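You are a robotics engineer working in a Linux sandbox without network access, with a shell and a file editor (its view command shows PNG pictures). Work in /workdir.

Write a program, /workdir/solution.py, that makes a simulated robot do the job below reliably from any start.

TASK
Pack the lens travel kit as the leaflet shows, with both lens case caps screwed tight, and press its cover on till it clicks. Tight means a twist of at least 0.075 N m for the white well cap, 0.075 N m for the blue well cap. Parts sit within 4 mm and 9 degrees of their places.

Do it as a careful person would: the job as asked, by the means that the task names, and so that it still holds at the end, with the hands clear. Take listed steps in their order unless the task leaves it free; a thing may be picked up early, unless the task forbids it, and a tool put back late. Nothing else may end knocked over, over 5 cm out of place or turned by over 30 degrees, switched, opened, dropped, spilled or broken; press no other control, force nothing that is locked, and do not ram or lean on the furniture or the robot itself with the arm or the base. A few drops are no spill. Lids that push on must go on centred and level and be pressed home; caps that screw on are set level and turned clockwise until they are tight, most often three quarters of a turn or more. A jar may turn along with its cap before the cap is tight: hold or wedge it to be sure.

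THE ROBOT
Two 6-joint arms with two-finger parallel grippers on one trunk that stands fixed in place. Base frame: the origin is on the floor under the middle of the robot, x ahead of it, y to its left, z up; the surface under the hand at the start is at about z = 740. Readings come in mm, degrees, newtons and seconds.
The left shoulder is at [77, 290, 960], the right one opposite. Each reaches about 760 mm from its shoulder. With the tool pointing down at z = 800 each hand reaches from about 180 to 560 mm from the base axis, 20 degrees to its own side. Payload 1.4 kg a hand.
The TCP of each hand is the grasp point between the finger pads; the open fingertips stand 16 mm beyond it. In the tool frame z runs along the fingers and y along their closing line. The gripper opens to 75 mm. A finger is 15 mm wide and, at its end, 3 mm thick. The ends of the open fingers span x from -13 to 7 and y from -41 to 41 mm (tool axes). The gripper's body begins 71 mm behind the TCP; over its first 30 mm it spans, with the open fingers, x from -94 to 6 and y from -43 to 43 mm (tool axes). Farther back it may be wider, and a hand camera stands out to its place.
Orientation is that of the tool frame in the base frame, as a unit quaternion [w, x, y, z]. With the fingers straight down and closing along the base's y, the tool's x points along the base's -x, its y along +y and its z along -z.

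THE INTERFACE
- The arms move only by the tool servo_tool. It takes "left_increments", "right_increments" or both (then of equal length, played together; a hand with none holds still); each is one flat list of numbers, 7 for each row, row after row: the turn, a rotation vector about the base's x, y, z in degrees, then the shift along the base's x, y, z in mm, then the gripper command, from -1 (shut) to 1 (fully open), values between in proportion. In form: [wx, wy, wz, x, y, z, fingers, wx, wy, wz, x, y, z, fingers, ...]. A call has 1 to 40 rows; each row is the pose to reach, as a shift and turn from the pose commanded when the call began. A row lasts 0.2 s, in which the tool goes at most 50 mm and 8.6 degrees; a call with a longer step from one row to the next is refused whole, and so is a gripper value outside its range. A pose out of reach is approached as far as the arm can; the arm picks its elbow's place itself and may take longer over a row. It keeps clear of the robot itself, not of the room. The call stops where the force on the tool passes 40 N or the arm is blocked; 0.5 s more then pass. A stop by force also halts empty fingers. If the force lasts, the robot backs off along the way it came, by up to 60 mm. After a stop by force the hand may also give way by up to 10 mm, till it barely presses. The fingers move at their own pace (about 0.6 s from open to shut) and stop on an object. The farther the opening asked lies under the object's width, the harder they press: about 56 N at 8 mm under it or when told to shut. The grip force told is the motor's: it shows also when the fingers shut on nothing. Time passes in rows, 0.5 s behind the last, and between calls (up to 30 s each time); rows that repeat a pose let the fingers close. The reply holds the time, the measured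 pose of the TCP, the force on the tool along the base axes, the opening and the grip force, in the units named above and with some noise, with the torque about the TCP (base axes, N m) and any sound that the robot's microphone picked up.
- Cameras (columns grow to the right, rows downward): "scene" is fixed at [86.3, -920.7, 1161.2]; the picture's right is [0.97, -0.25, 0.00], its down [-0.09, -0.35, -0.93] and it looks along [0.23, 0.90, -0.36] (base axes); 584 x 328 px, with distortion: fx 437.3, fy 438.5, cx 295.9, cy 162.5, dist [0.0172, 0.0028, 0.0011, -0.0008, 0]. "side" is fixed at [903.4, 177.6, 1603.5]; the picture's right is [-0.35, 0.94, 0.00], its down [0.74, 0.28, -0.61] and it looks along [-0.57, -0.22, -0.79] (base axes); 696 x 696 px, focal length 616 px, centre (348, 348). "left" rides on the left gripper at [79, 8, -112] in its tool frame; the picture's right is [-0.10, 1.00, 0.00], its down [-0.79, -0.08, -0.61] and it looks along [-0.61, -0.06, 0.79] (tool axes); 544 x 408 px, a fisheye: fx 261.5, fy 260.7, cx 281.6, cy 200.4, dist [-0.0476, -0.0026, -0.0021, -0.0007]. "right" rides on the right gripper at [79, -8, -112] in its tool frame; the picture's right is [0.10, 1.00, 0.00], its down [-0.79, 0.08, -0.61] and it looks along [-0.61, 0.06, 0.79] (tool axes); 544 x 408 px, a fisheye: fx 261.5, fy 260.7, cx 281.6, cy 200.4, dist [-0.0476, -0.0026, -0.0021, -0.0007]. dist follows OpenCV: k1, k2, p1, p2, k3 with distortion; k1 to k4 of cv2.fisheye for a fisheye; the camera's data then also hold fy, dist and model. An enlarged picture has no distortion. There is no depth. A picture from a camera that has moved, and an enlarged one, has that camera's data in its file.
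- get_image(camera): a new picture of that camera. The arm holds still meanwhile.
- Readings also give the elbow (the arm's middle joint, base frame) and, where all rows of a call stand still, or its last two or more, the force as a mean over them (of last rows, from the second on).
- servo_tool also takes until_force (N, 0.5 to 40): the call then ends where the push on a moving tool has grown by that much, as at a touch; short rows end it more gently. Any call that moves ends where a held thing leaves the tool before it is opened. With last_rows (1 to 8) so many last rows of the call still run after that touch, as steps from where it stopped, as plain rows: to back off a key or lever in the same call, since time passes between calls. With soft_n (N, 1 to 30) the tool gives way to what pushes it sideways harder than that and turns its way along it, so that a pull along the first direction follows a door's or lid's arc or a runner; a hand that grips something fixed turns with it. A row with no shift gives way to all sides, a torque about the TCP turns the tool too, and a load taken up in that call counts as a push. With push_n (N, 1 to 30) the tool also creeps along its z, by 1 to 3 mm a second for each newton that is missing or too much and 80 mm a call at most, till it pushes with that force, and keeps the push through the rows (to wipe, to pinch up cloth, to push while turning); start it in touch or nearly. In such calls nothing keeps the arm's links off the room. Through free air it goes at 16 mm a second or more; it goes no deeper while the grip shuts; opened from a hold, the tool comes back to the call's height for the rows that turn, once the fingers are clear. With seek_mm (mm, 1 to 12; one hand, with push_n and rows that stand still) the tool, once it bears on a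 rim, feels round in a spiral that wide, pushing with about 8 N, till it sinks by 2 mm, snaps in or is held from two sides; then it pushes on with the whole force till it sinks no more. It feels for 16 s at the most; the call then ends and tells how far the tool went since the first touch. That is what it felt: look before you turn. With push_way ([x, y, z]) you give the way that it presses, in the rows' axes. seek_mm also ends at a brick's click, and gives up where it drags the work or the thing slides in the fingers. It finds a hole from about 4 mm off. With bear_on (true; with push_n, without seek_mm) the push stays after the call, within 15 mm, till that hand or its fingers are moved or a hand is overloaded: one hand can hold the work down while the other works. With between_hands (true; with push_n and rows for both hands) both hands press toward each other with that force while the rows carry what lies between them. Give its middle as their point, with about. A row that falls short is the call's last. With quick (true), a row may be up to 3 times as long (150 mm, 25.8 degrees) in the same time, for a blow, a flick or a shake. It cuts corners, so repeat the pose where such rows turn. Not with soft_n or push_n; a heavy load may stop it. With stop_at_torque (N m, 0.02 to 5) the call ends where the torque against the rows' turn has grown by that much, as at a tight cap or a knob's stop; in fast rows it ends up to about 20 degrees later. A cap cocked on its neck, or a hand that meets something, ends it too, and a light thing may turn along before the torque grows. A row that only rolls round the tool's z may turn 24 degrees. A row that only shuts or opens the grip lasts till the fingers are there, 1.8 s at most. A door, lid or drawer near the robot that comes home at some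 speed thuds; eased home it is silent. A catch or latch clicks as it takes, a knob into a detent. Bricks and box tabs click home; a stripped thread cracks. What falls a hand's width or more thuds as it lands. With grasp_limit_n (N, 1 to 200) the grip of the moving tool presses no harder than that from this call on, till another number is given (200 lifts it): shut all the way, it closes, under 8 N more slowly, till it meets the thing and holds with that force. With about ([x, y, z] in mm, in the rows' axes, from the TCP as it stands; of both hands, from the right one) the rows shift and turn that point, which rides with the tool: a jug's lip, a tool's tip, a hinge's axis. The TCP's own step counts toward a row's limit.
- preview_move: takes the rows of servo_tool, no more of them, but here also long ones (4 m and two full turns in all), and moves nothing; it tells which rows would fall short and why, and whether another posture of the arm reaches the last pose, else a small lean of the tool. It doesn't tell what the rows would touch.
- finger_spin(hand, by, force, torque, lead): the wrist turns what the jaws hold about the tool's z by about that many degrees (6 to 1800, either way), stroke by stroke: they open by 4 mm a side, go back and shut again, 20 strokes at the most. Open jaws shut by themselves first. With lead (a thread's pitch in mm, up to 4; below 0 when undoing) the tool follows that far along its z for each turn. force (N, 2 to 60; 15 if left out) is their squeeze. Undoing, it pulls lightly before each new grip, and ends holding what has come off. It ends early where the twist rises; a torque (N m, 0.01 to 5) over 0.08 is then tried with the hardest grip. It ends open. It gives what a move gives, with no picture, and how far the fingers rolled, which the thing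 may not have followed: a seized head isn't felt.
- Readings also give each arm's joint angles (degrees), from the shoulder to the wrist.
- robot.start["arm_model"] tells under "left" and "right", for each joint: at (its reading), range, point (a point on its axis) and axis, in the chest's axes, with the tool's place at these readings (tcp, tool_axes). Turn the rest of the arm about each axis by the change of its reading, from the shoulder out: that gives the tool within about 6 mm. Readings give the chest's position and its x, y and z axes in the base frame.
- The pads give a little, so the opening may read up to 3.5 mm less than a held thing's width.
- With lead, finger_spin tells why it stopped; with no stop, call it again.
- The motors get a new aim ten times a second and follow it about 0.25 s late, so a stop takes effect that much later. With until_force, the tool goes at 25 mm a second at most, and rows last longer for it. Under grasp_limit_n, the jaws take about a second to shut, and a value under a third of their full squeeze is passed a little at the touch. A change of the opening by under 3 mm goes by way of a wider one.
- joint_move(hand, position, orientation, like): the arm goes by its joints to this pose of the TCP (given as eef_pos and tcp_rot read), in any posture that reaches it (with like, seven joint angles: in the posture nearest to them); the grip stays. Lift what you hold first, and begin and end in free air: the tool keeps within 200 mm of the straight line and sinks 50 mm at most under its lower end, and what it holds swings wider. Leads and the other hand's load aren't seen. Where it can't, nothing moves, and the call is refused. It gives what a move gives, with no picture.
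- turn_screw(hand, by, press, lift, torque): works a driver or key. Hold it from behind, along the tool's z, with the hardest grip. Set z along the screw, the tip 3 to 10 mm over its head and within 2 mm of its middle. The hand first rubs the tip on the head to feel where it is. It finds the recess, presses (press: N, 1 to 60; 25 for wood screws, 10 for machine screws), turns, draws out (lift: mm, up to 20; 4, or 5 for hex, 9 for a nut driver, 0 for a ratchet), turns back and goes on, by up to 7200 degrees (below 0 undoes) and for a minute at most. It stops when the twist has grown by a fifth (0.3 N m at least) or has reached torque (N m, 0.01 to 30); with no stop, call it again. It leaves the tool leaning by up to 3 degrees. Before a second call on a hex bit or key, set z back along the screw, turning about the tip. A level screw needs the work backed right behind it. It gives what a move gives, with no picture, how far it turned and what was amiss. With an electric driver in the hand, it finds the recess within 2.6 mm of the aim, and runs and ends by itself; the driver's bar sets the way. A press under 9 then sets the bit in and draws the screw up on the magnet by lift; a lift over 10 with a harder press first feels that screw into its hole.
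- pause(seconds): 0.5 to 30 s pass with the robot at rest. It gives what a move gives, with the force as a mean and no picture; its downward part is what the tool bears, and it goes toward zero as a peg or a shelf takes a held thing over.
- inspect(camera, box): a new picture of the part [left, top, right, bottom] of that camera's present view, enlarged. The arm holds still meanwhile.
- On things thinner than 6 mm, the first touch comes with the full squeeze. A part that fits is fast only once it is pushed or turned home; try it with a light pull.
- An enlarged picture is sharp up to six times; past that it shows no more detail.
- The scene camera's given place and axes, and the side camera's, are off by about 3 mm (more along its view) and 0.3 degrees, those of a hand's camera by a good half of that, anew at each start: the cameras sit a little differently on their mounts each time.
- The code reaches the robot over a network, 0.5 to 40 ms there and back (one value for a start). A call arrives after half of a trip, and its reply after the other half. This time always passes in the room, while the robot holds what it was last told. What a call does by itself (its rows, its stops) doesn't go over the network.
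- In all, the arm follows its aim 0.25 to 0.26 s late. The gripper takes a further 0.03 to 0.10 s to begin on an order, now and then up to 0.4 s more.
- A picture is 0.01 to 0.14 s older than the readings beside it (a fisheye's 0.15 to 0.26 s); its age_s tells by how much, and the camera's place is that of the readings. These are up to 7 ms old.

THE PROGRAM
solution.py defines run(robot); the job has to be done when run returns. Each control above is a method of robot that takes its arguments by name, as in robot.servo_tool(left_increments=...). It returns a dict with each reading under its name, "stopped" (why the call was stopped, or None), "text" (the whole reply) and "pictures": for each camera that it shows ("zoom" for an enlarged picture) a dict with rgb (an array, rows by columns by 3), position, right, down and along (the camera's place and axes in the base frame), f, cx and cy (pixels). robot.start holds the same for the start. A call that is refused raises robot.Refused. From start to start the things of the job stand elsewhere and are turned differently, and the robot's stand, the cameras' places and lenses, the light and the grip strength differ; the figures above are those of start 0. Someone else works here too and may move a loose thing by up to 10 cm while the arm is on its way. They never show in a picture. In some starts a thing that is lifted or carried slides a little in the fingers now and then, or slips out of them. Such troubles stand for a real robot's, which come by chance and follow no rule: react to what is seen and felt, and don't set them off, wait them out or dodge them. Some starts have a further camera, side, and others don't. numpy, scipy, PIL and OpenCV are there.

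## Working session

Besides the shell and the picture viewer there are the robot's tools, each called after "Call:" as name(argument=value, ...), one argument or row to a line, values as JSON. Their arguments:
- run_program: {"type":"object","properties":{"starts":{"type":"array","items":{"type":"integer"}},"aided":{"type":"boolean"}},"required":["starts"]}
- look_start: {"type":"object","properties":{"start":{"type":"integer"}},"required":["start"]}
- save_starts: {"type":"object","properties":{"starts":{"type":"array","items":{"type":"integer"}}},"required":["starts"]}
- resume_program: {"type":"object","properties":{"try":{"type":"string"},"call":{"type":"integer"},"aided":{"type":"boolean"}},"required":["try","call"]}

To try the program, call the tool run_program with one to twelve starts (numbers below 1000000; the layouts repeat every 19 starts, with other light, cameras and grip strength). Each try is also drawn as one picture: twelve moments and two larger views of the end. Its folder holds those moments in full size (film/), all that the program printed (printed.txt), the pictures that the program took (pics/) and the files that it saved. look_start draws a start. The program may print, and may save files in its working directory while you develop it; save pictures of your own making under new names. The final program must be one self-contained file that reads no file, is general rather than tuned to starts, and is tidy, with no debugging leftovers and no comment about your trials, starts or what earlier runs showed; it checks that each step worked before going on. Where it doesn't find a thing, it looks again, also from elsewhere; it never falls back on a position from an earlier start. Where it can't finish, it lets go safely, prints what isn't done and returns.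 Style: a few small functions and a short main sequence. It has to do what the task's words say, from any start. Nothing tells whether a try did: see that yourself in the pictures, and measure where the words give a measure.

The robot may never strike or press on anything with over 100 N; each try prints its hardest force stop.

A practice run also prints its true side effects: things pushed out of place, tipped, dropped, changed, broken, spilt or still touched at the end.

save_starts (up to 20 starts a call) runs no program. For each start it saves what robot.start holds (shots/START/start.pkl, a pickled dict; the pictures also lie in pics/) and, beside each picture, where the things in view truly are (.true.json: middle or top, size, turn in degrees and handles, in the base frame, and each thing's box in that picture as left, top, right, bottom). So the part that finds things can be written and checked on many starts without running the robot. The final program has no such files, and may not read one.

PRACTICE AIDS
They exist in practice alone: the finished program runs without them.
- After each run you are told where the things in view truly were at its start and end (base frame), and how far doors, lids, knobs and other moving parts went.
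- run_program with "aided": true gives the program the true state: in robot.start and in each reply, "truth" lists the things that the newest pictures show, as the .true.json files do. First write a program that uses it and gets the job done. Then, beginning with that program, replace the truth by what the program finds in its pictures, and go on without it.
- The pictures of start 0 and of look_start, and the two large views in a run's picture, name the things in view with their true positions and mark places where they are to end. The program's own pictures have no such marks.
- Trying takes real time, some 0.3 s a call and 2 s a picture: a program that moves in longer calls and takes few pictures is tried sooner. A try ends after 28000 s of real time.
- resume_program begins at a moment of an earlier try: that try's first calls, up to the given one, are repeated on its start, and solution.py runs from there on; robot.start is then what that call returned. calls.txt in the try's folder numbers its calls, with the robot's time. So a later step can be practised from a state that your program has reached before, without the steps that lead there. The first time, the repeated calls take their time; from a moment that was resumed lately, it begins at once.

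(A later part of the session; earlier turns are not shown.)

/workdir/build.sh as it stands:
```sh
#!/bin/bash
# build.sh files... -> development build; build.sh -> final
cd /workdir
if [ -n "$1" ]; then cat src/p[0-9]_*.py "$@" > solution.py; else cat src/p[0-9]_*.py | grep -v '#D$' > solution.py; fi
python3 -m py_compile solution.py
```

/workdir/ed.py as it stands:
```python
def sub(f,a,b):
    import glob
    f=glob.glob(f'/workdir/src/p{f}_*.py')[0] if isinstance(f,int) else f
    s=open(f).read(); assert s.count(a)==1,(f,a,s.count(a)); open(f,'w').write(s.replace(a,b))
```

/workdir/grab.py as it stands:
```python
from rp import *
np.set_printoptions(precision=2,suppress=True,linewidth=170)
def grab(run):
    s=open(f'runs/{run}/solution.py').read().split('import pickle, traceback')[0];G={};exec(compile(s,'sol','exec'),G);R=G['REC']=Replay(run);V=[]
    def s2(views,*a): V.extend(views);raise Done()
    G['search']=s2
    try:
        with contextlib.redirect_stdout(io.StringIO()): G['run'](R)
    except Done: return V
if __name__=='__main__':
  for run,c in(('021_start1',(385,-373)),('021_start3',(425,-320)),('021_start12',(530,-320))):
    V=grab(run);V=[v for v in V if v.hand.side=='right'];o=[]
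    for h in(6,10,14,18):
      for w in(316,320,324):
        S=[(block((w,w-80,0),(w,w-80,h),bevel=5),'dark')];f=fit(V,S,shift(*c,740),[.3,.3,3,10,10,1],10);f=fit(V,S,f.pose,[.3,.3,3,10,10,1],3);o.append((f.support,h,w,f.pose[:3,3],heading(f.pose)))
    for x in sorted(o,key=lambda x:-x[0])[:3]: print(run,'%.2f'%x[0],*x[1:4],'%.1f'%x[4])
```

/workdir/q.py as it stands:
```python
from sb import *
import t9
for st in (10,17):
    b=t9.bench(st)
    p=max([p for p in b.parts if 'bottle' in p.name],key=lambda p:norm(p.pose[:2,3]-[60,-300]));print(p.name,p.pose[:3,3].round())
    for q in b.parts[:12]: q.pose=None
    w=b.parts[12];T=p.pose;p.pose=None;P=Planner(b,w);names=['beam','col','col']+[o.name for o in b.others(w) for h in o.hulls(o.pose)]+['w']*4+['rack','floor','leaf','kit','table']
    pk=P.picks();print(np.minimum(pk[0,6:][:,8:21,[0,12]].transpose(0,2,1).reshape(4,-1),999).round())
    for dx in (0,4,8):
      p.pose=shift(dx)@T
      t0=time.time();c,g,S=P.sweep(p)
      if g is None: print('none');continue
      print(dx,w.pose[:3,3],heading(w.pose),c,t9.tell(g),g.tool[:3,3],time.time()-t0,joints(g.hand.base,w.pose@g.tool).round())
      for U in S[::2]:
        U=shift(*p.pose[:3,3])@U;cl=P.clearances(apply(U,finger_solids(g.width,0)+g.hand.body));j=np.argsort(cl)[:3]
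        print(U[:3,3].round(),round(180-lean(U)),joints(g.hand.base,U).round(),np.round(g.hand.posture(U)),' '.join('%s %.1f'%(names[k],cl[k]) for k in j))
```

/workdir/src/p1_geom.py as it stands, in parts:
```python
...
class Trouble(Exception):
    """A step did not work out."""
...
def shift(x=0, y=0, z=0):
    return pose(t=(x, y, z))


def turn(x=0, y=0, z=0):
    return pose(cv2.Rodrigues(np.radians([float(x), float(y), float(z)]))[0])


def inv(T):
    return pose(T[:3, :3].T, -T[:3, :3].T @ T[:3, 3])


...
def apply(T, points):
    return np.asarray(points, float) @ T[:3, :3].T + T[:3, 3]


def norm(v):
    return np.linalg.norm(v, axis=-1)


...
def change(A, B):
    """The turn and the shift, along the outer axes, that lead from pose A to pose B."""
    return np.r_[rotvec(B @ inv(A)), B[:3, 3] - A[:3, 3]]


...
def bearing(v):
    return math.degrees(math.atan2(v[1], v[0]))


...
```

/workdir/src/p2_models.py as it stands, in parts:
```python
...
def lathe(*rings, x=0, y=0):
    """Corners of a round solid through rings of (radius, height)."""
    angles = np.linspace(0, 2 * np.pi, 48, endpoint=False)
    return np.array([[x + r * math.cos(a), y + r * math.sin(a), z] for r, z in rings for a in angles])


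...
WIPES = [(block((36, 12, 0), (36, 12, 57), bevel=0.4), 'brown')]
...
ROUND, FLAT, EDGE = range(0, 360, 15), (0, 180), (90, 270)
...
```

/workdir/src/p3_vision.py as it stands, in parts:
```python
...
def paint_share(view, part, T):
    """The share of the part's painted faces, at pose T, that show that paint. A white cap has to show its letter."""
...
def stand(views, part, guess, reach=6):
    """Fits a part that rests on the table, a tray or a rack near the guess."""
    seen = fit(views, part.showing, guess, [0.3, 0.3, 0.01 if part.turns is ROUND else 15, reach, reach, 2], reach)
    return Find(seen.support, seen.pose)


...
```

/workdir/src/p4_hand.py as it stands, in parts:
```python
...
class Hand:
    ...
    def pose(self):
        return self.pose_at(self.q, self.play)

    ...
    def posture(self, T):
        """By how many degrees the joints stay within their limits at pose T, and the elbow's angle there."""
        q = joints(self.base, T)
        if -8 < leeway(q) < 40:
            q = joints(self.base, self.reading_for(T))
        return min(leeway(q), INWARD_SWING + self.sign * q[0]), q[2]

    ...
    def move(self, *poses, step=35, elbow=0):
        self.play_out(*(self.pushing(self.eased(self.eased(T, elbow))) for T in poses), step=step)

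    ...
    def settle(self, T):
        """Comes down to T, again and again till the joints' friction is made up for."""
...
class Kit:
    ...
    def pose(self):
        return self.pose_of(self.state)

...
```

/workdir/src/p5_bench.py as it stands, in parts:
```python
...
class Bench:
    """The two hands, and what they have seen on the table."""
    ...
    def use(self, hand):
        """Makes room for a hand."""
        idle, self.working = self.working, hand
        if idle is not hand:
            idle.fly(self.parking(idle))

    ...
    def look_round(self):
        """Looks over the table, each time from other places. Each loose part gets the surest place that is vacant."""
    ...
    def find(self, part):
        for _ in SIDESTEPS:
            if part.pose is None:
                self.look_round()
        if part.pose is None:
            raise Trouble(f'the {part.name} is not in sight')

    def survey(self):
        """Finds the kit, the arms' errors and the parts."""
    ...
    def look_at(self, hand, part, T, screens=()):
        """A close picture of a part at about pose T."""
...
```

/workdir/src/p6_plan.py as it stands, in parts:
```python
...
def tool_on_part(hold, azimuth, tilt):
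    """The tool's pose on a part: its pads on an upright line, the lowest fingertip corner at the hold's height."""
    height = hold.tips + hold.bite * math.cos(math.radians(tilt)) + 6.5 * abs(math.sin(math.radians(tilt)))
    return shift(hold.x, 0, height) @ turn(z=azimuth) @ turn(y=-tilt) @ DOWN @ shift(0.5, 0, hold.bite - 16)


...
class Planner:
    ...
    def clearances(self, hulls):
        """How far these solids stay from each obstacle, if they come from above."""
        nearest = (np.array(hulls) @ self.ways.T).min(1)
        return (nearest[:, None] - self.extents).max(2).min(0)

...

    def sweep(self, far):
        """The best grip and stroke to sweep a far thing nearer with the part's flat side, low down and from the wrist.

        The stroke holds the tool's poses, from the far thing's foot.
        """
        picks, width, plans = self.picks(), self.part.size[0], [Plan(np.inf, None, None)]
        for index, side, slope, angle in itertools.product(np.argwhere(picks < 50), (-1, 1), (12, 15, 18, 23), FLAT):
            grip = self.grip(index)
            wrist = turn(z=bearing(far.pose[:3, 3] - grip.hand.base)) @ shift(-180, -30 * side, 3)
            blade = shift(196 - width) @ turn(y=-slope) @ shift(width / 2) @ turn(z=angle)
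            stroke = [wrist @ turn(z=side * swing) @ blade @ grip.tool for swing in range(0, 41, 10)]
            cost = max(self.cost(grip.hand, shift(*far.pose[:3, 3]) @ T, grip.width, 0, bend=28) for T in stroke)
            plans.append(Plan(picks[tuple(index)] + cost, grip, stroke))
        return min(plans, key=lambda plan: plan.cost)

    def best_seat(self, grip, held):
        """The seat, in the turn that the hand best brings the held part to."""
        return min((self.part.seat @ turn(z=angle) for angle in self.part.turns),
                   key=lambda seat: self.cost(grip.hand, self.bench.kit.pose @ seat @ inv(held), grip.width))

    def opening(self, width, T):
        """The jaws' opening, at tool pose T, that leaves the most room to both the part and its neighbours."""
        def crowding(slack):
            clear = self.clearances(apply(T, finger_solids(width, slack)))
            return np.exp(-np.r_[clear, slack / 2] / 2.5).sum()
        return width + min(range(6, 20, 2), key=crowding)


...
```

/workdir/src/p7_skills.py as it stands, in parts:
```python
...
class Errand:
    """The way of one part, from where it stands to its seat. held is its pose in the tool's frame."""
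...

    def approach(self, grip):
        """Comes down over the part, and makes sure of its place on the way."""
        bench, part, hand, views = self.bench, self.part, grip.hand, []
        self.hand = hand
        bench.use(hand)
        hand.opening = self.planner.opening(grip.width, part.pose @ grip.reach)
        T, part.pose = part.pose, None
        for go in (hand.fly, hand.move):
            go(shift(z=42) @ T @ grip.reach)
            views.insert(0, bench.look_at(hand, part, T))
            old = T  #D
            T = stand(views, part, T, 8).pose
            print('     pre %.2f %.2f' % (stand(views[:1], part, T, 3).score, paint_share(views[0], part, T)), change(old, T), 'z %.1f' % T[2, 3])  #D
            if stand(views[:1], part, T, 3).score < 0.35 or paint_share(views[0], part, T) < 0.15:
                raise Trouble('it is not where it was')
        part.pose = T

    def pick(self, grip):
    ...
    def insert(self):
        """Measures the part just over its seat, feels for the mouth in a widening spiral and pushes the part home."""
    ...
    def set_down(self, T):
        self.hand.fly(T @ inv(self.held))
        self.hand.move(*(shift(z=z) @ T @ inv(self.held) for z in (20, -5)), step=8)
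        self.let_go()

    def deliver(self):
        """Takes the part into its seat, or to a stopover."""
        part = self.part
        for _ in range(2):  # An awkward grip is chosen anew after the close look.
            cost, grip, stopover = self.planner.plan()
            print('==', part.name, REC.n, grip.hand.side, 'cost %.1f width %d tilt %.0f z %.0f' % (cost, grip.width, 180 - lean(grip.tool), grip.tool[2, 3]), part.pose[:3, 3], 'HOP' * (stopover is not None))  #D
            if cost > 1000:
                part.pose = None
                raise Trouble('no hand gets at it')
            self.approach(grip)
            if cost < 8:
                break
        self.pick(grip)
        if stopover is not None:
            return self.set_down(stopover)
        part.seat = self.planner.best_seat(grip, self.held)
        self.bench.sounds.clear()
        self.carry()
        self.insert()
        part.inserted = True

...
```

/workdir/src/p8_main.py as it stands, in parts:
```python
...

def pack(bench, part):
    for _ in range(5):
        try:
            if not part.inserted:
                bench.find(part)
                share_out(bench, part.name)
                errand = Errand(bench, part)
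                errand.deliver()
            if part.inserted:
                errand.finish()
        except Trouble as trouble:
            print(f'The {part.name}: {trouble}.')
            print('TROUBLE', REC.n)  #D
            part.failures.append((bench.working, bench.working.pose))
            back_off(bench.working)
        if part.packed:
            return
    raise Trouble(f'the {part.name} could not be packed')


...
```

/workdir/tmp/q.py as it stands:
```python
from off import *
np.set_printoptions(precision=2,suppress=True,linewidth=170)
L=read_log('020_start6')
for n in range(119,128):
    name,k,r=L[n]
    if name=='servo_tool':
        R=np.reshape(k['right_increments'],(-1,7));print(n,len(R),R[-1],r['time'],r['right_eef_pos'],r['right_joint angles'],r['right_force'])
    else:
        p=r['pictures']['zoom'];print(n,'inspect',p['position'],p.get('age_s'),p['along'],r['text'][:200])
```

```bash
cd /workdir && python3 - <<'EOF'
from ed import sub
s=open('src/p6_plan.py').read()
a=s.index('    def sweep(');b=s.index('    def best_seat(')
sub(6,s[a:b],'''    def sweep(self, place):
        """The best grip and stroke to sweep a thing at this place nearer with the part's flat side.

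        The part swings from the wrist, so low that the thing does not tip. The stroke's poses count from the place.
        """
        picks, width, sweeps = self.picks(), self.part.size[0], [(np.inf, None, None)]
        for index, side, slope, angle in itertools.product(np.argwhere(picks < 50), (-1, 1), (10, 13, 15, 18), FLAT):
            grip = self.grip(index)
            wrist = turn(z=bearing(place[:3, 3] - grip.hand.base)) @ shift(-180, -30 * side, 3)
            swings = [wrist @ turn(z=side * swing) for swing in range(0, 41, 10)]
            blade = shift(200 - width) @ turn(y=-slope) @ shift(width / 2) @ turn(z=angle)
            stroke = [T @ blade @ grip.tool for T in swings]
            clear = self.clearances([apply(place @ T, lathe((40, 0), x=185, y=20 * side)) for T in swings[3:]])
            cost = max(self.cost(grip.hand, place @ T, grip.width, 0, bend=28) for T in stroke[::2])
            sweeps.append((picks[tuple(index)] + cost + 10 * np.exp(-clear[:-1] / 5).sum(), grip, stroke))
        return min(sweeps, key=lambda sweep: sweep[0])

''')
sub(7,'''    def approach(self, grip):
        """Comes down over the part, and makes sure of its place on the way."""
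        bench, part, hand, views = self.bench, self.part, grip.hand, []
        self.hand = hand
        bench.use(hand)
        hand.opening = self.planner.opening(grip.width, part.pose @ grip.reach)
        T, part.pose = part.pose, None
        for go in (hand.fly, hand.move):
            go(shift(z=42) @ T @ grip.reach)
            views.insert(0, bench.look_at(hand, part, T))
            old = T  #D
            T = stand(views, part, T, 8).pose
            print('     pre %.2f %.2f' % (stand(views[:1], part, T, 3).score, paint_share(views[0], part, T)), change(old, T), 'z %.1f' % T[2, 3])  #D
            if stand(views[:1], part, T, 3).score < 0.35 or paint_share(views[0], part, T) < 0.15:
                raise Trouble('it is not where it was')
        part.pose = T
''','''    def hover(self, part, tool):
        """Comes down over this pose on a part, and makes sure of the part's place on the way."""
        hand, views = self.hand, []
        T, part.pose = part.pose, None
        for go in (hand.fly, hand.move):
            go(shift(z=42) @ T @ tool)
            views.insert(0, self.bench.look_at(hand, part, T))
            old = T  #D
            T = stand(views, part, T, 8).pose
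            print('     pre %.2f %.2f' % (stand(views[:1], part, T, 3).score, paint_share(views[0], part, T)), change(old, T), 'z %.1f' % T[2, 3])  #D
            if stand(views[:1], part, T, 3).score < 0.35 or paint_share(views[0], part, T) < 0.15:
                raise Trouble(f'the {part.name} is not where it was')
        part.pose = T

    def approach(self, grip):
        self.hand = grip.hand
        self.bench.use(self.hand)
        self.hand.opening = self.planner.opening(grip.width, self.part.pose @ grip.reach)
        self.hover(self.part, grip.reach)
''')
sub(7,'''    def deliver(self):''','''    def sweep(self, far):
        """Sweeps a far thing nearer with the part, if there is room for that, and puts the part back."""
        place = shift(*far.pose[:3, 3])
        cost, grip, stroke = self.planner.sweep(place)
        print('== sweep', far.name, REC.n, cost, far.pose[:3, 3])  #D
        if cost > 1000:
            return
        self.approach(grip)
        home, stroke = self.part.pose, inv(far.pose) @ place @ stroke
        self.pick(grip)
        try:
            self.hover(far, stroke[0])
            stroke, far.pose = far.pose @ stroke, None
            self.hand.settle(stroke[0])
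            self.hand.move(*stroke[1:], stroke[-2], shift(z=40) @ stroke[-2], step=5)
        finally:
            self.set_down(home)
        self.bench.look_round()

    def deliver(self):''')
sub(8,'''def pack(bench, part):''','''def draw_near(bench, wipes):
    """Before the wipes are packed, they serve to bring bottles within reach that stand too far for a sure grip."""
    for part in [part for part in bench.parts if 'bottle' in part.name] * 2:
        bench.find(part)
        place = part.pose[:3, 3]
        tools = [shift(*place) @ tool_on_part(part.holds[0], bearing(place - hand.base), 70) for hand in bench.hands]
        if all(hand.posture(tool)[1] < 28 for hand, tool in zip(bench.hands, tools)):
            bench.find(wipes)
            Errand(bench, wipes).sweep(part)


def pack(bench, part):''')
sub(8,'''            if not part.inserted:
                bench.find(part)''','''            if not part.inserted:
                if part.solids is WIPES:
                    draw_near(bench, part)
                bench.find(part)''')
EOF
cat > e14.py <<'EOF'


def run(robot):
    bench = Bench(robot)
    bench.survey()
    far=max(bench.parts[15:19],key=lambda p:norm(p.pose[:2,3]-[60,-300]))
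    for part in [*bench.parts[12:15],far]:
        pack(bench, part)
    bench.use(None)
EOF
sed -i 's/c,g,S=P.sweep(p)/c,g,S=Planner(b,w).sweep(shift(*p.pose[:3,3]))/; s/for dx in (0,4,8)/for dx in (0,5)/' q.py; python3 q.py; ./build.sh e14.py rec.py
```

```text
cleaner bottle [ 818. -283.  739.]
[[999. 999. 999. 999. 999. 999. 999. 999. 999. 999. 999. 999. 999.]
 [ 10.  10.  10.  10.  10.  11.  11.  11.  11.  12.  12.  13.  13.]
 [ 15. 999. 999. 999. 999. 999. 999. 999. 999. 999. 999. 999. 999.]
 [ 10.  10.  10.  10.  10.  11.  11.  11.  11.  12.  12.  13.  13.]]
0 [ 446.38 -249.34  744.88] 126.79394787152225 24.63477221511793 r w12 t50 z59 [19.98 -0.   59.88] 7.078109264373779 [ 25.  29. 119.  19.  48.  72.]
[ 781. -254.  798.] 68 [  4.  78.  45. -11.   3.   1.] [16. 35.] floor 1.3 table 5.3 rack 23.1
[ 773. -303.  798.] 68 [ 4. 78. 45. -9. 21.  9.] [15. 34.] floor 1.3 table 5.3 rack 16.8
[ 750. -347.  798.] 68 [ 4. 78. 43. -3. 39. 19.] [13. 32.] floor 1.3 table 5.3 rack 13.8
5 [ 446.38 -249.34  744.88] 126.79394787152225 61.02845668002418 r w12 t50 z59 [19.98 -0.   59.88] 6.972930431365967 [ 25.  29. 119.  19.  48.  72.]
[ 786. -254.  798.] 68 [ 4. 80. 40. -9.  3.  1.] [ 7. 26.] floor 1.3 table 5.3 rack 28.1
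[ 778. -303.  798.] 68 [ 4. 80. 40. -7. 21.  9.] [ 6. 25.] floor 1.3 table 5.3 rack 21.8
[ 755. -347.  798.] 68 [ 4. 80. 39. -0. 39. 19.] [ 1. 20.] floor 1.3 table 5.3 rack 18.8
saline bottle [ 826. -244.  740.]
[[ 10.  10.  10.  11.  12.  15. 999. 999. 999. 999. 999. 999. 999.]
 [ 10.  10.  10.  10.  11.  11.  11.  11.  12.  12.  12.  13.  14.]
 [ 10.  10.  10.  10.  11.  12.  14. 999. 999. 999. 999. 999. 999.]
 [ 10.  10.  10.  10.  11.  11.  11.  11.  12.  12.  13.  15. 999.]]
0 [ 336.3  -283.57  740.22] 110.46925528597335 17.04022848815266 r w12 t50 z59 [19.98 -0.   59.88] 6.191084861755371 [ 29.  21. 132.  36.  49. 103.]
[ 790. -216.  800.] 65 [ 7. 92. 14.  9.  3.  1.] [16. 35.] leaf 7.2 floor 10.6 table 14.6
[ 785. -267.  800.] 65 [ 7. 91. 16. 10. 20. 10.] [16. 35.] floor 10.6 table 14.6 w 25.1
[ 763. -313.  800.] 65 [ 6. 91. 14. 17. 37. 21.] [15. 34.] floor 10.6 table 14.6 w 26.4
5 [ 336.3  -283.57  740.22] 110.46925528597335 19.705921414873014 r w12 t50 z59 [19.98 -0.   59.88] 5.997737884521484 [ 29.  21. 132.  36.  49. 103.]
[ 792. -217.  799.] 68 [ 7. 86. 29. -3.  3.  1.] [21. 40.] floor 2.4 table 6.4 leaf 6.4
[ 787. -266.  799.] 68 [ 7. 86. 28. -1. 21.  9.] [21. 40.] floor 2.4 table 6.4 w 19.3
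[ 765. -311.  799.] 68 [ 7. 87. 25.  7. 39. 19.] [19. 38.] floor 2.4 table 6.4 w 19.2
```

Call:
run_program(
  starts=[10,29,17,36],
  aided=true,
)

```text
start 10: the program ran to its end; ended at 477 s after 276 calls; force stops 0; side effects: none; picture: runs/036_start10/film.png
truly, at the start (base frame, mm): travel kit base middle [540.0, 28.0, 752.0], turned -97.0 degrees; blue lens blister middle [459.0, 388.0, 769.0], turned -91.0 degrees; purple lens blister middle [458.0, 344.0, 769.0], turned -91.0 degrees; purple lens blister middle [458.0, 300.0, 769.0], turned -91.0 degrees; blue lens blister middle [457.0, 212.0, 769.0], turned -91.0 degrees; purple lens blister middle [407.0, 389.0, 769.0], turned -91.0 degrees; blue lens blister middle [406.0, 345.0, 769.0], turned -91.0 degrees; blue lens blister middle [405.0, 257.0, 769.0], turned -91.0 degrees; purple lens blister middle [405.0, 213.0, 769.0], turned -91.0 degrees; sealed solution bottle middle [388.0, -327.0, 779.0], turned -70.0 degrees; sealed saline bottle middle [400.0, -461.0, 775.0], turned 124.0 degrees; sealed cleaner bottle middle [810.0, -287.0, 775.0], turned 73.0 degrees; sealed drops bottle middle [470.0, -353.0, 774.0], turned 83.0 degrees; tweezers tube middle [565.0, -283.0, 779.0], turned -90.0 degrees; lens wand middle [565.0, -348.0, 774.0], turned -90.0 degrees; pocket mirror middle [565.0, -203.0, 778.0], turned -90.0 degrees
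truly, at the end (base frame, mm): travel kit base middle [533.0, 24.0, 752.0], turned -100.0 degrees; blue lens blister middle [459.0, 388.0, 769.0], turned -91.0 degrees; purple lens blister middle [458.0, 344.0, 769.0], turned -91.0 degrees; purple lens blister middle [458.0, 300.0, 769.0], turned -91.0 degrees; blue lens blister middle [457.0, 212.0, 769.0], turned -91.0 degrees; purple lens blister middle [407.0, 389.0, 769.0], turned -91.0 degrees; blue lens blister middle [406.0, 345.0, 769.0], turned -91.0 degrees; blue lens blister middle [405.0, 257.0, 769.0], turned -91.0 degrees; purple lens blister middle [405.0, 213.0, 769.0], turned -91.0 degrees; sealed solution bottle middle [388.0, -327.0, 779.0], turned -70.0 degrees; sealed saline bottle middle [400.0, -461.0, 775.0], turned 124.0 degrees; sealed cleaner bottle middle [579.0, 4.0, 781.0], turned 107.0 degrees; sealed drops bottle middle [470.0, -353.0, 774.0], turned 83.0 degrees; tweezers tube middle [571.0, -69.0, 779.0], turned -52.0 degrees; lens wand middle [535.0, -63.0, 774.0], turned -130.0 degrees; pocket mirror middle [565.0, -203.0, 778.0], turned -90.0 degrees























































































































































































































































































































































































































































































































































































































































































































































































































































































































































































































































































































































































































































































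
















































































































































































































































































































































































































































































































































































































































































































































































































































































































































































































































































































































































































































































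calls 276 real 710 cpu 136

start 29: the program ran to its end; ended at 500 s after 288 calls; force stops 0; side effects: none; picture: runs/036_start29/film.png
truly, at the start (base frame, mm): travel kit base middle [540.0, 28.0, 752.0], turned -97.0 degrees; blue lens blister middle [459.0, 388.0, 769.0], turned -91.0 degrees; purple lens blister middle [458.0, 344.0, 769.0], turned -91.0 degrees; purple lens blister middle [458.0, 300.0, 769.0], turned -91.0 degrees; blue lens blister middle [457.0, 212.0, 769.0], turned -91.0 degrees; purple lens blister middle [407.0, 389.0, 769.0], turned -91.0 degrees; blue lens blister middle [406.0, 345.0, 769.0], turned -91.0 degrees; blue lens blister middle [405.0, 257.0, 769.0], turned -91.0 degrees; purple lens blister middle [405.0, 213.0, 769.0], turned -91.0 degrees; sealed solution bottle middle [388.0, -327.0, 779.0], turned -70.0 degrees; sealed saline bottle middle [400.0, -460.0, 775.0], turned 124.0 degrees; sealed cleaner bottle middle [810.0, -287.0, 775.0], turned 73.0 degrees; sealed drops bottle middle [470.0, -353.0, 774.0], turned 83.0 degrees; tweezers tube middle [565.0, -283.0, 779.0], turned -90.0 degrees; lens wand middle [565.0, -348.0, 774.0], turned -90.0 degrees; pocket mirror middle [565.0, -203.0, 778.0], turned -90.0 degrees
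truly, at the end (base frame, mm): travel kit base middle [534.0, 24.0, 752.0], turned -99.0 degrees; blue lens blister middle [459.0, 388.0, 769.0], turned -91.0 degrees; purple lens blister middle [458.0, 344.0, 769.0], turned -91.0 degrees; purple lens blister middle [458.0, 300.0, 769.0], turned -91.0 degrees; blue lens blister middle [457.0, 212.0, 769.0], turned -91.0 degrees; purple lens blister middle [407.0, 389.0, 769.0], turned -91.0 degrees; blue lens blister middle [406.0, 345.0, 769.0], turned -91.0 degrees; blue lens blister middle [405.0, 257.0, 769.0], turned -91.0 degrees; purple lens blister middle [405.0, 213.0, 769.0], turned -91.0 degrees; sealed solution bottle middle [388.0, -327.0, 779.0], turned -70.0 degrees; sealed saline bottle middle [400.0, -460.0, 775.0], turned 124.0 degrees; sealed cleaner bottle middle [580.0, 5.0, 781.0], turned 109.0 degrees; sealed drops bottle middle [470.0, -353.0, 774.0], turned 83.0 degrees; tweezers tube middle [572.0, -69.0, 779.0], turned -52.0 degrees; lens wand middle [537.0, -63.0, 774.0], turned -113.0 degrees; pocket mirror middle [565.0, -203.0, 778.0], turned -90.0 degrees
























































































































































































































































































































































































































































































































































































































































































































































































































































































































































































































































































































































































































































































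















































































































































































































































































































































































































































































































































































































































































































































































































































































































































































































































































































































































































































































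calls 288 real 757 cpu 141

start 17: the program ran to its end; ended at 472 s after 284 calls; force stops 0; side effects: none; picture: runs/036_start17/film.png
truly, at the start (base frame, mm): travel kit base middle [550.0, 24.0, 752.0], turned -99.0 degrees; blue lens blister middle [444.0, 369.0, 769.0], turned -88.0 degrees; purple lens blister middle [445.0, 325.0, 769.0], turned -88.0 degrees; purple lens blister middle [447.0, 281.0, 769.0], turned -88.0 degrees; blue lens blister middle [449.0, 194.0, 769.0], turned -88.0 degrees; purple lens blister middle [392.0, 368.0, 769.0], turned -88.0 degrees; blue lens blister middle [393.0, 324.0, 769.0], turned -88.0 degrees; blue lens blister middle [396.0, 236.0, 769.0], turned -88.0 degrees; purple lens blister middle [397.0, 192.0, 769.0], turned -88.0 degrees; sealed solution bottle middle [417.0, -353.0, 779.0], turned 167.0 degrees; sealed saline bottle middle [821.0, -241.0, 775.0], turned 106.0 degrees; sealed cleaner bottle middle [509.0, -242.0, 779.0], turned 118.0 degrees; sealed drops bottle middle [425.0, -227.0, 774.0], turned -21.0 degrees; tweezers tube middle [562.0, -269.0, 779.0], turned -90.0 degrees; lens wand middle [562.0, -334.0, 774.0], turned -90.0 degrees; pocket mirror middle [561.0, -189.0, 778.0], turned -90.0 degrees
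truly, at the end (base frame, mm): travel kit base middle [544.0, 21.0, 752.0], turned -100.0 degrees; blue lens blister middle [444.0, 369.0, 769.0], turned -88.0 degrees; purple lens blister middle [445.0, 325.0, 769.0], turned -88.0 degrees; purple lens blister middle [447.0, 281.0, 769.0], turned -88.0 degrees; blue lens blister middle [449.0, 194.0, 769.0], turned -88.0 degrees; purple lens blister middle [392.0, 368.0, 769.0], turned -88.0 degrees; blue lens blister middle [393.0, 324.0, 769.0], turned -88.0 degrees; blue lens blister middle [396.0, 236.0, 769.0], turned -88.0 degrees; purple lens blister middle [397.0, 192.0, 769.0], turned -88.0 degrees; sealed solution bottle middle [416.0, -353.0, 779.0], turned 167.0 degrees; sealed saline bottle middle [598.0, 46.0, 781.0], turned 95.0 degrees; sealed cleaner bottle middle [508.0, -242.0, 779.0], turned 118.0 degrees; sealed drops bottle middle [425.0, -227.0, 774.0], turned -21.0 degrees; tweezers tube middle [581.0, -72.0, 779.0], turned -53.0 degrees; lens wand middle [545.0, -66.0, 774.0], turned -130.0 degrees; pocket mirror middle [561.0, -189.0, 778.0], turned -90.0 degrees






















































































































































































































































































































































































































































































































































































































































































































































































































































































































































































































































































































































































































































































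

















































































































































































































































































































































































































































































































































































































































































































































































































































































































































































































































































































































































































































































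calls 284 real 723 cpu 124

start 36: the program ran to its end; ended at 623 s after 359 calls; force stops 0; side effects: none; picture: runs/036_start36/film.png
truly, at the start (base frame, mm): travel kit base middle [550.0, 24.0, 752.0], turned -99.0 degrees; blue lens blister middle [444.0, 369.0, 769.0], turned -88.0 degrees; purple lens blister middle [445.0, 325.0, 769.0], turned -88.0 degrees; purple lens blister middle [447.0, 281.0, 769.0], turned -88.0 degrees; blue lens blister middle [449.0, 194.0, 769.0], turned -88.0 degrees; purple lens blister middle [392.0, 368.0, 769.0], turned -88.0 degrees; blue lens blister middle [393.0, 324.0, 769.0], turned -88.0 degrees; blue lens blister middle [396.0, 236.0, 769.0], turned -88.0 degrees; purple lens blister middle [397.0, 192.0, 769.0], turned -88.0 degrees; sealed solution bottle middle [417.0, -353.0, 779.0], turned 167.0 degrees; sealed saline bottle middle [821.0, -241.0, 775.0], turned 106.0 degrees; sealed cleaner bottle middle [509.0, -242.0, 779.0], turned 118.0 degrees; sealed drops bottle middle [425.0, -227.0, 774.0], turned -21.0 degrees; tweezers tube middle [562.0, -269.0, 779.0], turned -90.0 degrees; lens wand middle [562.0, -334.0, 774.0], turned -90.0 degrees; pocket mirror middle [561.0, -189.0, 778.0], turned -90.0 degrees
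truly, at the end (base frame, mm): travel kit base middle [543.0, 20.0, 752.0], turned -100.0 degrees; blue lens blister middle [444.0, 369.0, 769.0], turned -88.0 degrees; purple lens blister middle [445.0, 325.0, 769.0], turned -88.0 degrees; purple lens blister middle [447.0, 281.0, 769.0], turned -88.0 degrees; blue lens blister middle [449.0, 194.0, 769.0], turned -88.0 degrees; purple lens blister middle [392.0, 368.0, 769.0], turned -88.0 degrees; blue lens blister middle [393.0, 324.0, 769.0], turned -88.0 degrees; blue lens blister middle [396.0, 236.0, 769.0], turned -88.0 degrees; purple lens blister middle [397.0, 192.0, 769.0], turned -88.0 degrees; sealed solution bottle middle [416.0, -353.0, 779.0], turned 167.0 degrees; sealed saline bottle middle [597.0, 45.0, 781.0], turned 136.0 degrees; sealed cleaner bottle middle [508.0, -241.0, 779.0], turned 118.0 degrees; sealed drops bottle middle [425.0, -227.0, 774.0], turned -21.0 degrees; tweezers tube middle [580.0, -74.0, 779.0], turned -39.0 degrees; lens wand middle [544.0, -67.0, 774.0], turned -115.0 degrees; pocket mirror middle [561.0, -189.0, 778.0], turned -90.0 degrees





















































































































































































































































































































































































































































































































































































































































































































































































































































































































































































































































































































































































































































































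


















































































































































































































































































































































































































































































































































































































































































































































































































































































































































































































































































































































































































































































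calls 359 real 951 cpu 187
```

```bash
cd /workdir; cp -r src bak/src_036; for s in 10 29 17 36; do echo "### $s"; sed -n '/== sweep/,$p' runs/036_start$s/printed.txt | grep -v '^$' | grep -E "^==|The |TEXT|NOTE|find (cleaner|saline|wipes)|peck" | cut -c1-130; sed -n '/== sweep/,/find/p' runs/036_start$s/printed.txt | head -22| grep -E "pre|settle|gap" | cut -c1-110; done
```

```text
### 10
== sweep cleaner bottle 78 22.44114507140235 [ 818.31 -282.7   739.56]
  find saline bottle 0.84 [ 406. -458.  742.]
  find cleaner bottle 0.76 [ 774. -389.  739.] 0.27 [ 445. -248.  740.]
  find wipes 0.94 [ 447. -250.  744.] 0.30 [ 781. -389.  747.]
== wipes 140 right cost 3.0 width 12 tilt 40 z 55 [ 447.39 -250.18  743.71] 
     peck [ 1 -1] [0. 0.] [-0.16 -1.28  0.39  1.91 -2.78 -0.13]
== tweezers tube 173 right cost 2.1 width 14 tilt 35 z 65 [ 571.48 -278.68  745.4 ] 
     peck [ 0 -1] [0. 0.] [ 0.24  0.69  0.26 -3.15 -0.51 16.98]
     peck [ 0 -1] [1.57 0.26] [-1.59  0.68  0.23 -3.26 -8.06 -0.84]
== wand 208 right cost 2.4 width 12 tilt 30 z 40 [ 572.05 -344.3   744.88] 
     peck [0 0] [0. 0.] [-0.45 -0.45 -0.06  1.21 -1.18  0.3 ]
== cleaner bottle 238 right cost 21.5 width 19 tilt 65 z 63 [ 773.73 -389.04  739.03] 
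== cleaner bottle 244 right cost 20.2 width 19 tilt 65 z 63 [ 770.08 -392.27  740.16] 
     peck [0 0] [0. 0.] [-0.95 -0.26 -0.25  0.44 -2.92 -0.68]
     pre 1.00 1.00 [ 0.01  0.01  0.03 -1.23  0.87 -0.32] z 743.9
     pre 1.00 0.99 [-0.02  0.06  0.05  0.1  -0.    0.01] z 743.9
     settle [ 0.14 -0.55  0.58] e 118
     gap 10.9 51.8
     pre 0.98 0.99 [-0.16 -0.06 -0.    0.73 -1.41  1.21] z 740.8
     pre 0.96 0.98 [-0.14  0.06 -0.   -0.17 -0.08 -0.55] z 740.2
     settle [-0.43  0.01 -0.41] e 35
### 29
== sweep cleaner bottle 81 25.99605271988133 [ 819.32 -283.02  739.11]
  find saline bottle 0.81 [ 407. -458.  741.]
  find cleaner bottle 0.81 [ 775. -388.  739.] 0.30 [ 448. -245.  740.]
  find wipes 0.92 [ 450. -249.  744.] 0.34 [ 778. -389.  748.] 0.20 [ 434. -257.  740.]
== wipes 142 right cost 3.0 width 12 tilt 40 z 55 [ 449.97 -248.68  744.03] 
     peck [ 1 -1] [0. 0.] [-0.11  0.22  0.28 -2.71 -1.6  17.85]
     peck [ 1 -1] [1.36 0.8 ] [-0.19 -0.85  0.24  3.07 -1.9   0.3 ]
== tweezers tube 181 right cost 2.1 width 14 tilt 35 z 65 [ 572.43 -279.25  744.97] 
     peck [ 0 -1] [0. 0.] [-0.28  0.66  0.3  -2.23 -1.62 15.82]
     peck [ 0 -1] [1.11 0.81] [-1.65  0.53  0.27 -1.81 -7.35 -1.77]
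== wand 217 right cost 2.3 width 12 tilt 25 z 40 [ 573.19 -344.97  744.65] 
     peck [0 0] [0. 0.] [-0.28 -0.42 -0.02  1.04 -1.57  0.25]
== cleaner bottle 249 right cost 22.5 width 19 tilt 65 z 63 [ 775.5  -388.34  738.6 ] 
== cleaner bottle 256 right cost 21.5 width 19 tilt 65 z 63 [ 771.48 -390.1   739.05] 
     peck [0 0] [0. 0.] [-0.89 -0.43 -0.51  0.21 -2.67 -1.27]
     pre 1.00 1.00 [ 0.13 -0.1  -0.12 -1.4   0.39  0.91] z 744.6
     pre 1.00 1.00 [-0.01  0.01  0.15  0.04  1.15 -0.1 ] z 744.5
     settle [-0.56  0.2   0.18] e 117
     gap 10.9 52.0
     pre 0.98 0.99 [-0.15 -0.06 -0.   -0.59 -1.15  1.22] z 740.3
     pre 0.95 0.98 [-0.13 -0.09 -0.    0.91  0.06 -0.92] z 739.4
     settle [ 0.12 -0.6   1.37] e 34
### 17
== sweep saline bottle 79 15.88617119640335 [ 822.84 -244.26  742.39]
  find saline bottle 0.73 [ 790. -347.  741.]
  find cleaner bottle 0.84 [ 512. -243.  746.] 0.21 [ 332. -280.  739.]
  find wipes 0.67 [ 338. -284.  739.] 0.31 [ 532. -235.  743.]
== wipes 144 right cost 2.8 width 12 tilt 35 z 56 [ 337.52 -284.4   739.49] 
     peck [ 1 -1] [0. 0.] [ 0.16 -1.01  0.39  1.03 -1.05  0.96]
== tweezers tube 178 right cost 1.7 width 14 tilt 30 z 65 [ 565.55 -271.22  745.77] 
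     peck [ 0 -1] [0. 0.] [-0.52  0.38  0.11 -1.63 -3.29 15.32]
     peck [ 0 -1] [0.82 1.65] [-1.58  0.68  0.2  -2.85 -6.25 -0.97]
== wand 214 right cost 2.3 width 12 tilt 25 z 40 [ 565.77 -336.63  745.98] 
     peck [0 0] [0. 0.] [-0.26 -0.4  -0.2   1.18 -2.05  0.14]
== saline bottle 244 right cost 16.3 width 19 tilt 60 z 64 [ 789.7  -346.62  740.96] 
== saline bottle 250 right cost 14.5 width 19 tilt 60 z 64 [ 786.88 -346.66  740.66] 
     peck [0 0] [0. 0.] [-1.16 -0.2   0.11  1.03 -4.06 -1.03]
     pre 1.00 0.97 [-0.18  0.44 -0.14 -3.55  1.06  0.14] z 741.5
     pre 0.99 0.97 [-0.04  0.02  1.02  0.75  0.29 -0.7 ] z 740.8
     settle [-0.75 -0.11  1.58] e 134
     gap 11.0 52.0
     pre 0.96 0.91 [-0.12 -0.14 -0.    0.44  0.3  -1.99] z 740.4
     pre 0.91 0.90 [-0.11 -0.   -0.    0.43 -0.08 -1.39] z 739.0
     settle [-1.17  1.51  0.25] e 45
     settle [1.72 1.64 2.25] e 46
     settle [ 2.19  1.47 -0.72] e 47
     settle [ 0.48  1.52 -0.12] e 45
### 36
== sweep saline bottle 156 18.692055890565594 [ 826.4  -243.32  740.37]
  find saline bottle 0.57 [ 789. -348.  741.] 0.51 [ 789. -347.  741.]
  find cleaner bottle 0.93 [ 512. -243.  745.] 0.28 [ 337. -278.  740.]
  find wipes 0.84 [ 336. -284.  743.]
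== wipes 219 right cost 2.8 width 12 tilt 35 z 56 [ 336.17 -284.33  742.54] 
     peck [ 1 -1] [0. 0.] [-0.47 -1.25  0.14  2.71 -4.75 -1.01]
== tweezers tube 252 right cost 1.7 width 14 tilt 30 z 65 [ 565.05 -271.54  746.46] 
     peck [ 0 -1] [0. 0.] [-0.16  0.86 -0.06 -3.86 -2.25 14.93]
     peck [ 0 -1] [1.77 1.  ] [-1.16  0.69  0.11 -1.76 -4.58 -1.48]
== wand 288 right cost 2.2 width 12 tilt 25 z 40 [ 564.05 -336.79  747.75] 
     peck [0 0] [0. 0.] [-0.8  -0.3  -0.19  0.26 -2.77  0.21]
== saline bottle 319 right cost 17.4 width 19 tilt 60 z 64 [ 788.86 -347.58  741.25] 
== saline bottle 325 right cost 14.6 width 19 tilt 60 z 64 [ 785.94 -349.34  739.11] 
     peck [0 0] [0. 0.] [-1.15 -0.11 -0.02  0.01 -4.97 -1.81]
     pre 1.00 0.99 [-0.06  0.17 -0.06 -3.29  0.15  1.58] z 741.7
     pre 0.97 0.95 [-0.03  0.05  0.01  0.35 -0.09 -0.42] z 741.3
     settle [-0.14 -0.1   1.39] e 134
     gap 10.8 52.4
     pre 0.78 0.80 [-0.16 -0.03  0.   -2.29  0.12 -0.37] z 740.0
     pre 0.74 0.76 [-0.15 -0.03  0.    0.06 -0.36 -1.13] z 738.9
     settle [-0.92  1.73  1.34] e 45
     settle [0.1  1.68 3.  ] e 45
     settle [0.32 1.69 0.39] e 45
```

```bash
cd /workdir && sed -n '1,/== sweep/p' runs/036_start36/printed.txt | grep find | cut -c1-150; echo; for d in runs/03[456]_*; do echo -n "$(basename $d):$(sed -n '1,/^==/p' $d/printed.txt | grep -c 'find tray') "; done
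```

```text
  find cover 0.80 [579. 286. 744.] 0.80 [579. 286. 744.]
  find lens case 0.70 [380. -73. 739.] 0.21 [410. 123. 743.]
  find solution bottle 0.82 [ 419. -355.  745.]
  find saline bottle 0.20 [ 823. -245.  743.]
  find cleaner bottle 0.92 [ 512. -243.  745.] 0.27 [ 337. -277.  740.]
  find tweezers tube 0.80 [ 566. -272.  746.]
  find mirror 0.59 [ 565. -190.  746.]
  find drops bottle 0.88 [ 429. -228.  744.]
  find wipes 0.83 [ 336. -283.  741.] 0.29 [ 510. -242.  747.] 0.28 [ 513. -244.  747.]
  find wand 0.85 [ 565. -336.  747.] 0.28 [ 588. -254.  748.]
  find blue blister 0.67 [452. 193. 744.] 0.58 [447. 370. 747.] 0.58 [396. 324. 746.] 0.58 [399. 235. 746.] 0.37 [ 581. -198.  749.] 0.28 [ 557. -155.
  find purple blister 0.70 [400. 191. 746.] 0.63 [450. 282. 746.] 0.61 [448. 325. 746.] 0.52 [395. 368. 746.] 0.25 [ 420. -355.  743.]
  find green blister 0.64 [451. 238. 746.] 0.52 [397. 280. 746.]
  find white cap 0.90 [ 420. -177.  745.]
  find blue cap 0.91 [414. 100. 741.] 0.38 [358. -71. 742.]
  find tray 0.85 [ 0.   -0.    0.01 -3.14 -2.12  0.  ]
  find cover 0.62 [580. 286. 744.] 0.60 [579. 286. 744.]
  find lens case 0.75 [380. -73. 740.] 0.28 [476. 208. 748.] 0.21 [440. 378. 743.] 0.21 [420. 351. 746.]
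  find solution bottle 0.81 [ 419. -355.  746.]
  find saline bottle 0.39 [ 821. -244.  743.]
  find cleaner bottle 0.88 [ 512. -243.  746.]
  find tweezers tube 0.87 [ 566. -271.  747.]
  find mirror 0.62 [ 564. -190.  745.]
  find drops bottle 0.92 [ 429. -229.  745.] 0.21 [ 191. -332.  743.]
  find wipes 0.75 [ 336. -284.  740.] 0.33 [ 532. -235.  743.]
  find wand 0.84 [ 566. -337.  747.]
  find blue blister 0.65 [453. 193. 745.] 0.65 [399. 236. 745.] 0.58 [397. 324. 746.] 0.51 [448. 370. 746.] 0.39 [ 582. -174.  745.]
  find purple blister 0.66 [400. 192. 745.] 0.55 [450. 282. 745.] 0.54 [449. 326. 744.] 0.54 [396. 369. 745.] 0.32 [ 428. -353.  752.] 0.30 [ 404. -36
  find green blister 0.59 [452. 238. 745.] 0.54 [398. 281. 746.]
  find white cap 0.89 [ 419. -177.  745.] 0.24 [ 168. -265.  742.]
  find blue cap 0.93 [414. 100. 741.] 0.38 [358. -70. 743.]
  find tray 0.84 [ 0.   -0.   -0.7  -2.61 -2.22  0.  ]
  find cover 0.89 [579. 285. 744.] 0.89 [580. 285. 744.] 0.21 [ 463. -119.  744.]
  find lens case 0.75 [380. -72. 740.] 0.27 [392. 112. 743.]
  find solution bottle 0.79 [ 423. -356.  742.]
  find saline bottle 0.51 [ 826. -243.  740.]
  find cleaner bottle 0.94 [ 511. -243.  746.]
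  find tweezers tube 0.92 [ 565. -271.  746.]
  find mirror 0.67 [ 564. -191.  747.] 0.67 [ 564. -191.  747.] 0.31 [445. 359. 746.] 0.22 [388. 245. 750.] 0.22 [388. 328. 747.]
  find drops bottle 0.90 [ 429. -228.  744.] 0.21 [301. 456. 743.]
  find wipes 0.73 [ 338. -283.  740.] 0.28 [ 510. -241.  748.]
  find wand 0.92 [ 565. -337.  746.]
  find blue blister 0.76 [454. 193. 746.] 0.73 [396. 324. 746.] 0.58 [448. 369. 746.] 0.55 [399. 235. 747.] 0.52 [ 559. -155.  752.] 0.38 [ 584. -221.
  find purple blister 0.83 [400. 192. 746.] 0.67 [395. 368. 747.] 0.61 [450. 325. 745.] 0.57 [451. 281. 746.] 0.33 [ 437. -358.  751.] 0.21 [ 404. -34
  find green blister 0.63 [397. 278. 749.] 0.54 [451. 236. 746.] 0.26 [ 822. -244.  743.] 0.24 [ 795. -248.  743.]
  find white cap 0.89 [ 420. -177.  744.] 0.23 [387. -74. 742.]
  find blue cap 0.95 [414. 100. 741.] 0.94 [414. 100. 741.] 0.40 [355. -69. 746.]
  find tray 0.76 [ 0.    0.   -0.48 -1.9  -0.74  0.  ]

034_start43:1 034_start44:1 034_start45:1 034_start46:1 034_start52:1 034_start53:1 034_start54:1 034_start55:2 034_start57:1 034_start58:1 034_start59:1 034_start69:1 035_start52:1 035_start58:1 035_start60:1 035_start61:1 035_start66:2 035_start68:1 035_start70:1 035_start71:1 035_start72:1 035_start74:2 035_start75:1 035_start77:1 036_start10:1 036_start17:1 036_start29:1 036_start36:3 
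```

```bash
cd /workdir && cat sv.py t10.py t11.py; ls -la tmp/*.pkl | awk '{print $5,$9}' | grep -i -E "sv|round" | head -40; df -h . | tail -1
```

```text
# sv.py : caches the first look round's views of runs in tmp/sv_run.pkl ; load with views(run)
from grab import *
from off import _H
def cache(run):
    V=grab(run)
    if V: pickle.dump([dict(raw=v.raw,f=v.f,centre=v.centre,pose=v.pose,free=v.free,white=v.hand.white,side=v.hand.side) for v in V],open(f'tmp/sv_{run}.pkl','wb'))
def mkview(d):
    v=View.__new__(View);v.__dict__.update(d);v.hand=_H();v.hand.white=d['white'];v.hand.side=d['side'];v.rgb=cv2.GaussianBlur(np.float32(v.raw/d['white']),(0,0),0.8);return v
def views(run): return [mkview(d) for d in pickle.load(open(f'tmp/sv_{run}.pkl','rb'))]
RUNS=sorted(f[7:-4] for f in glob.glob('tmp/sv_*.pkl'))
if __name__=='__main__':
    for r in sys.argv[1:]:
        try: cache(r)
        except Exception as e: print(r,repr(e))
# t10.py name-substring : search on the cached look rounds
from sv import *
P={p.name:p for p in leaflet_parts()+spare_parts() if any(k in p.name for k in sys.argv[1].split(','))}
for run in RUNS[int(sys.argv[2])::2]:
    V=views(run)
    for p in P.values(): print(run,p.name[:8],*['%.2f %s'%(s,T[:3,3].round().astype(int)) for s,T in search(V,p)[:6] if s>.15])
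from sv import *
A=leaflet_parts()+spare_parts();P={p.name:p for p in A if 'cap' not in p.name}
for run in [r for r in RUNS if r[:3]=='021' or r=='020_start6'][int(sys.argv[1])::2]:
    V=views(run);o=[]
    for p in P.values():
        n=sum(q.name==p.name for q in A);F=search(V,p);S=[int(100*f.score) for f in F]+[0]*5;o.append('%s %d/%d'%(p.name[:4],S[n-1],S[n]))
    print(run[-7:],*o)
14209207 tmp/sv_016_start3.pkl
14209207 tmp/sv_016_start7.pkl
14209207 tmp/sv_020_start0.pkl
14209207 tmp/sv_020_start1.pkl
14209207 tmp/sv_020_start6.pkl
14209207 tmp/sv_021_start0.pkl
14209207 tmp/sv_021_start1.pkl
14209207 tmp/sv_021_start12.pkl
14209207 tmp/sv_021_start2.pkl
14209207 tmp/sv_021_start3.pkl
14209207 tmp/sv_021_start7.pkl
/dev/vda        252G   17G   65G  20% /
```

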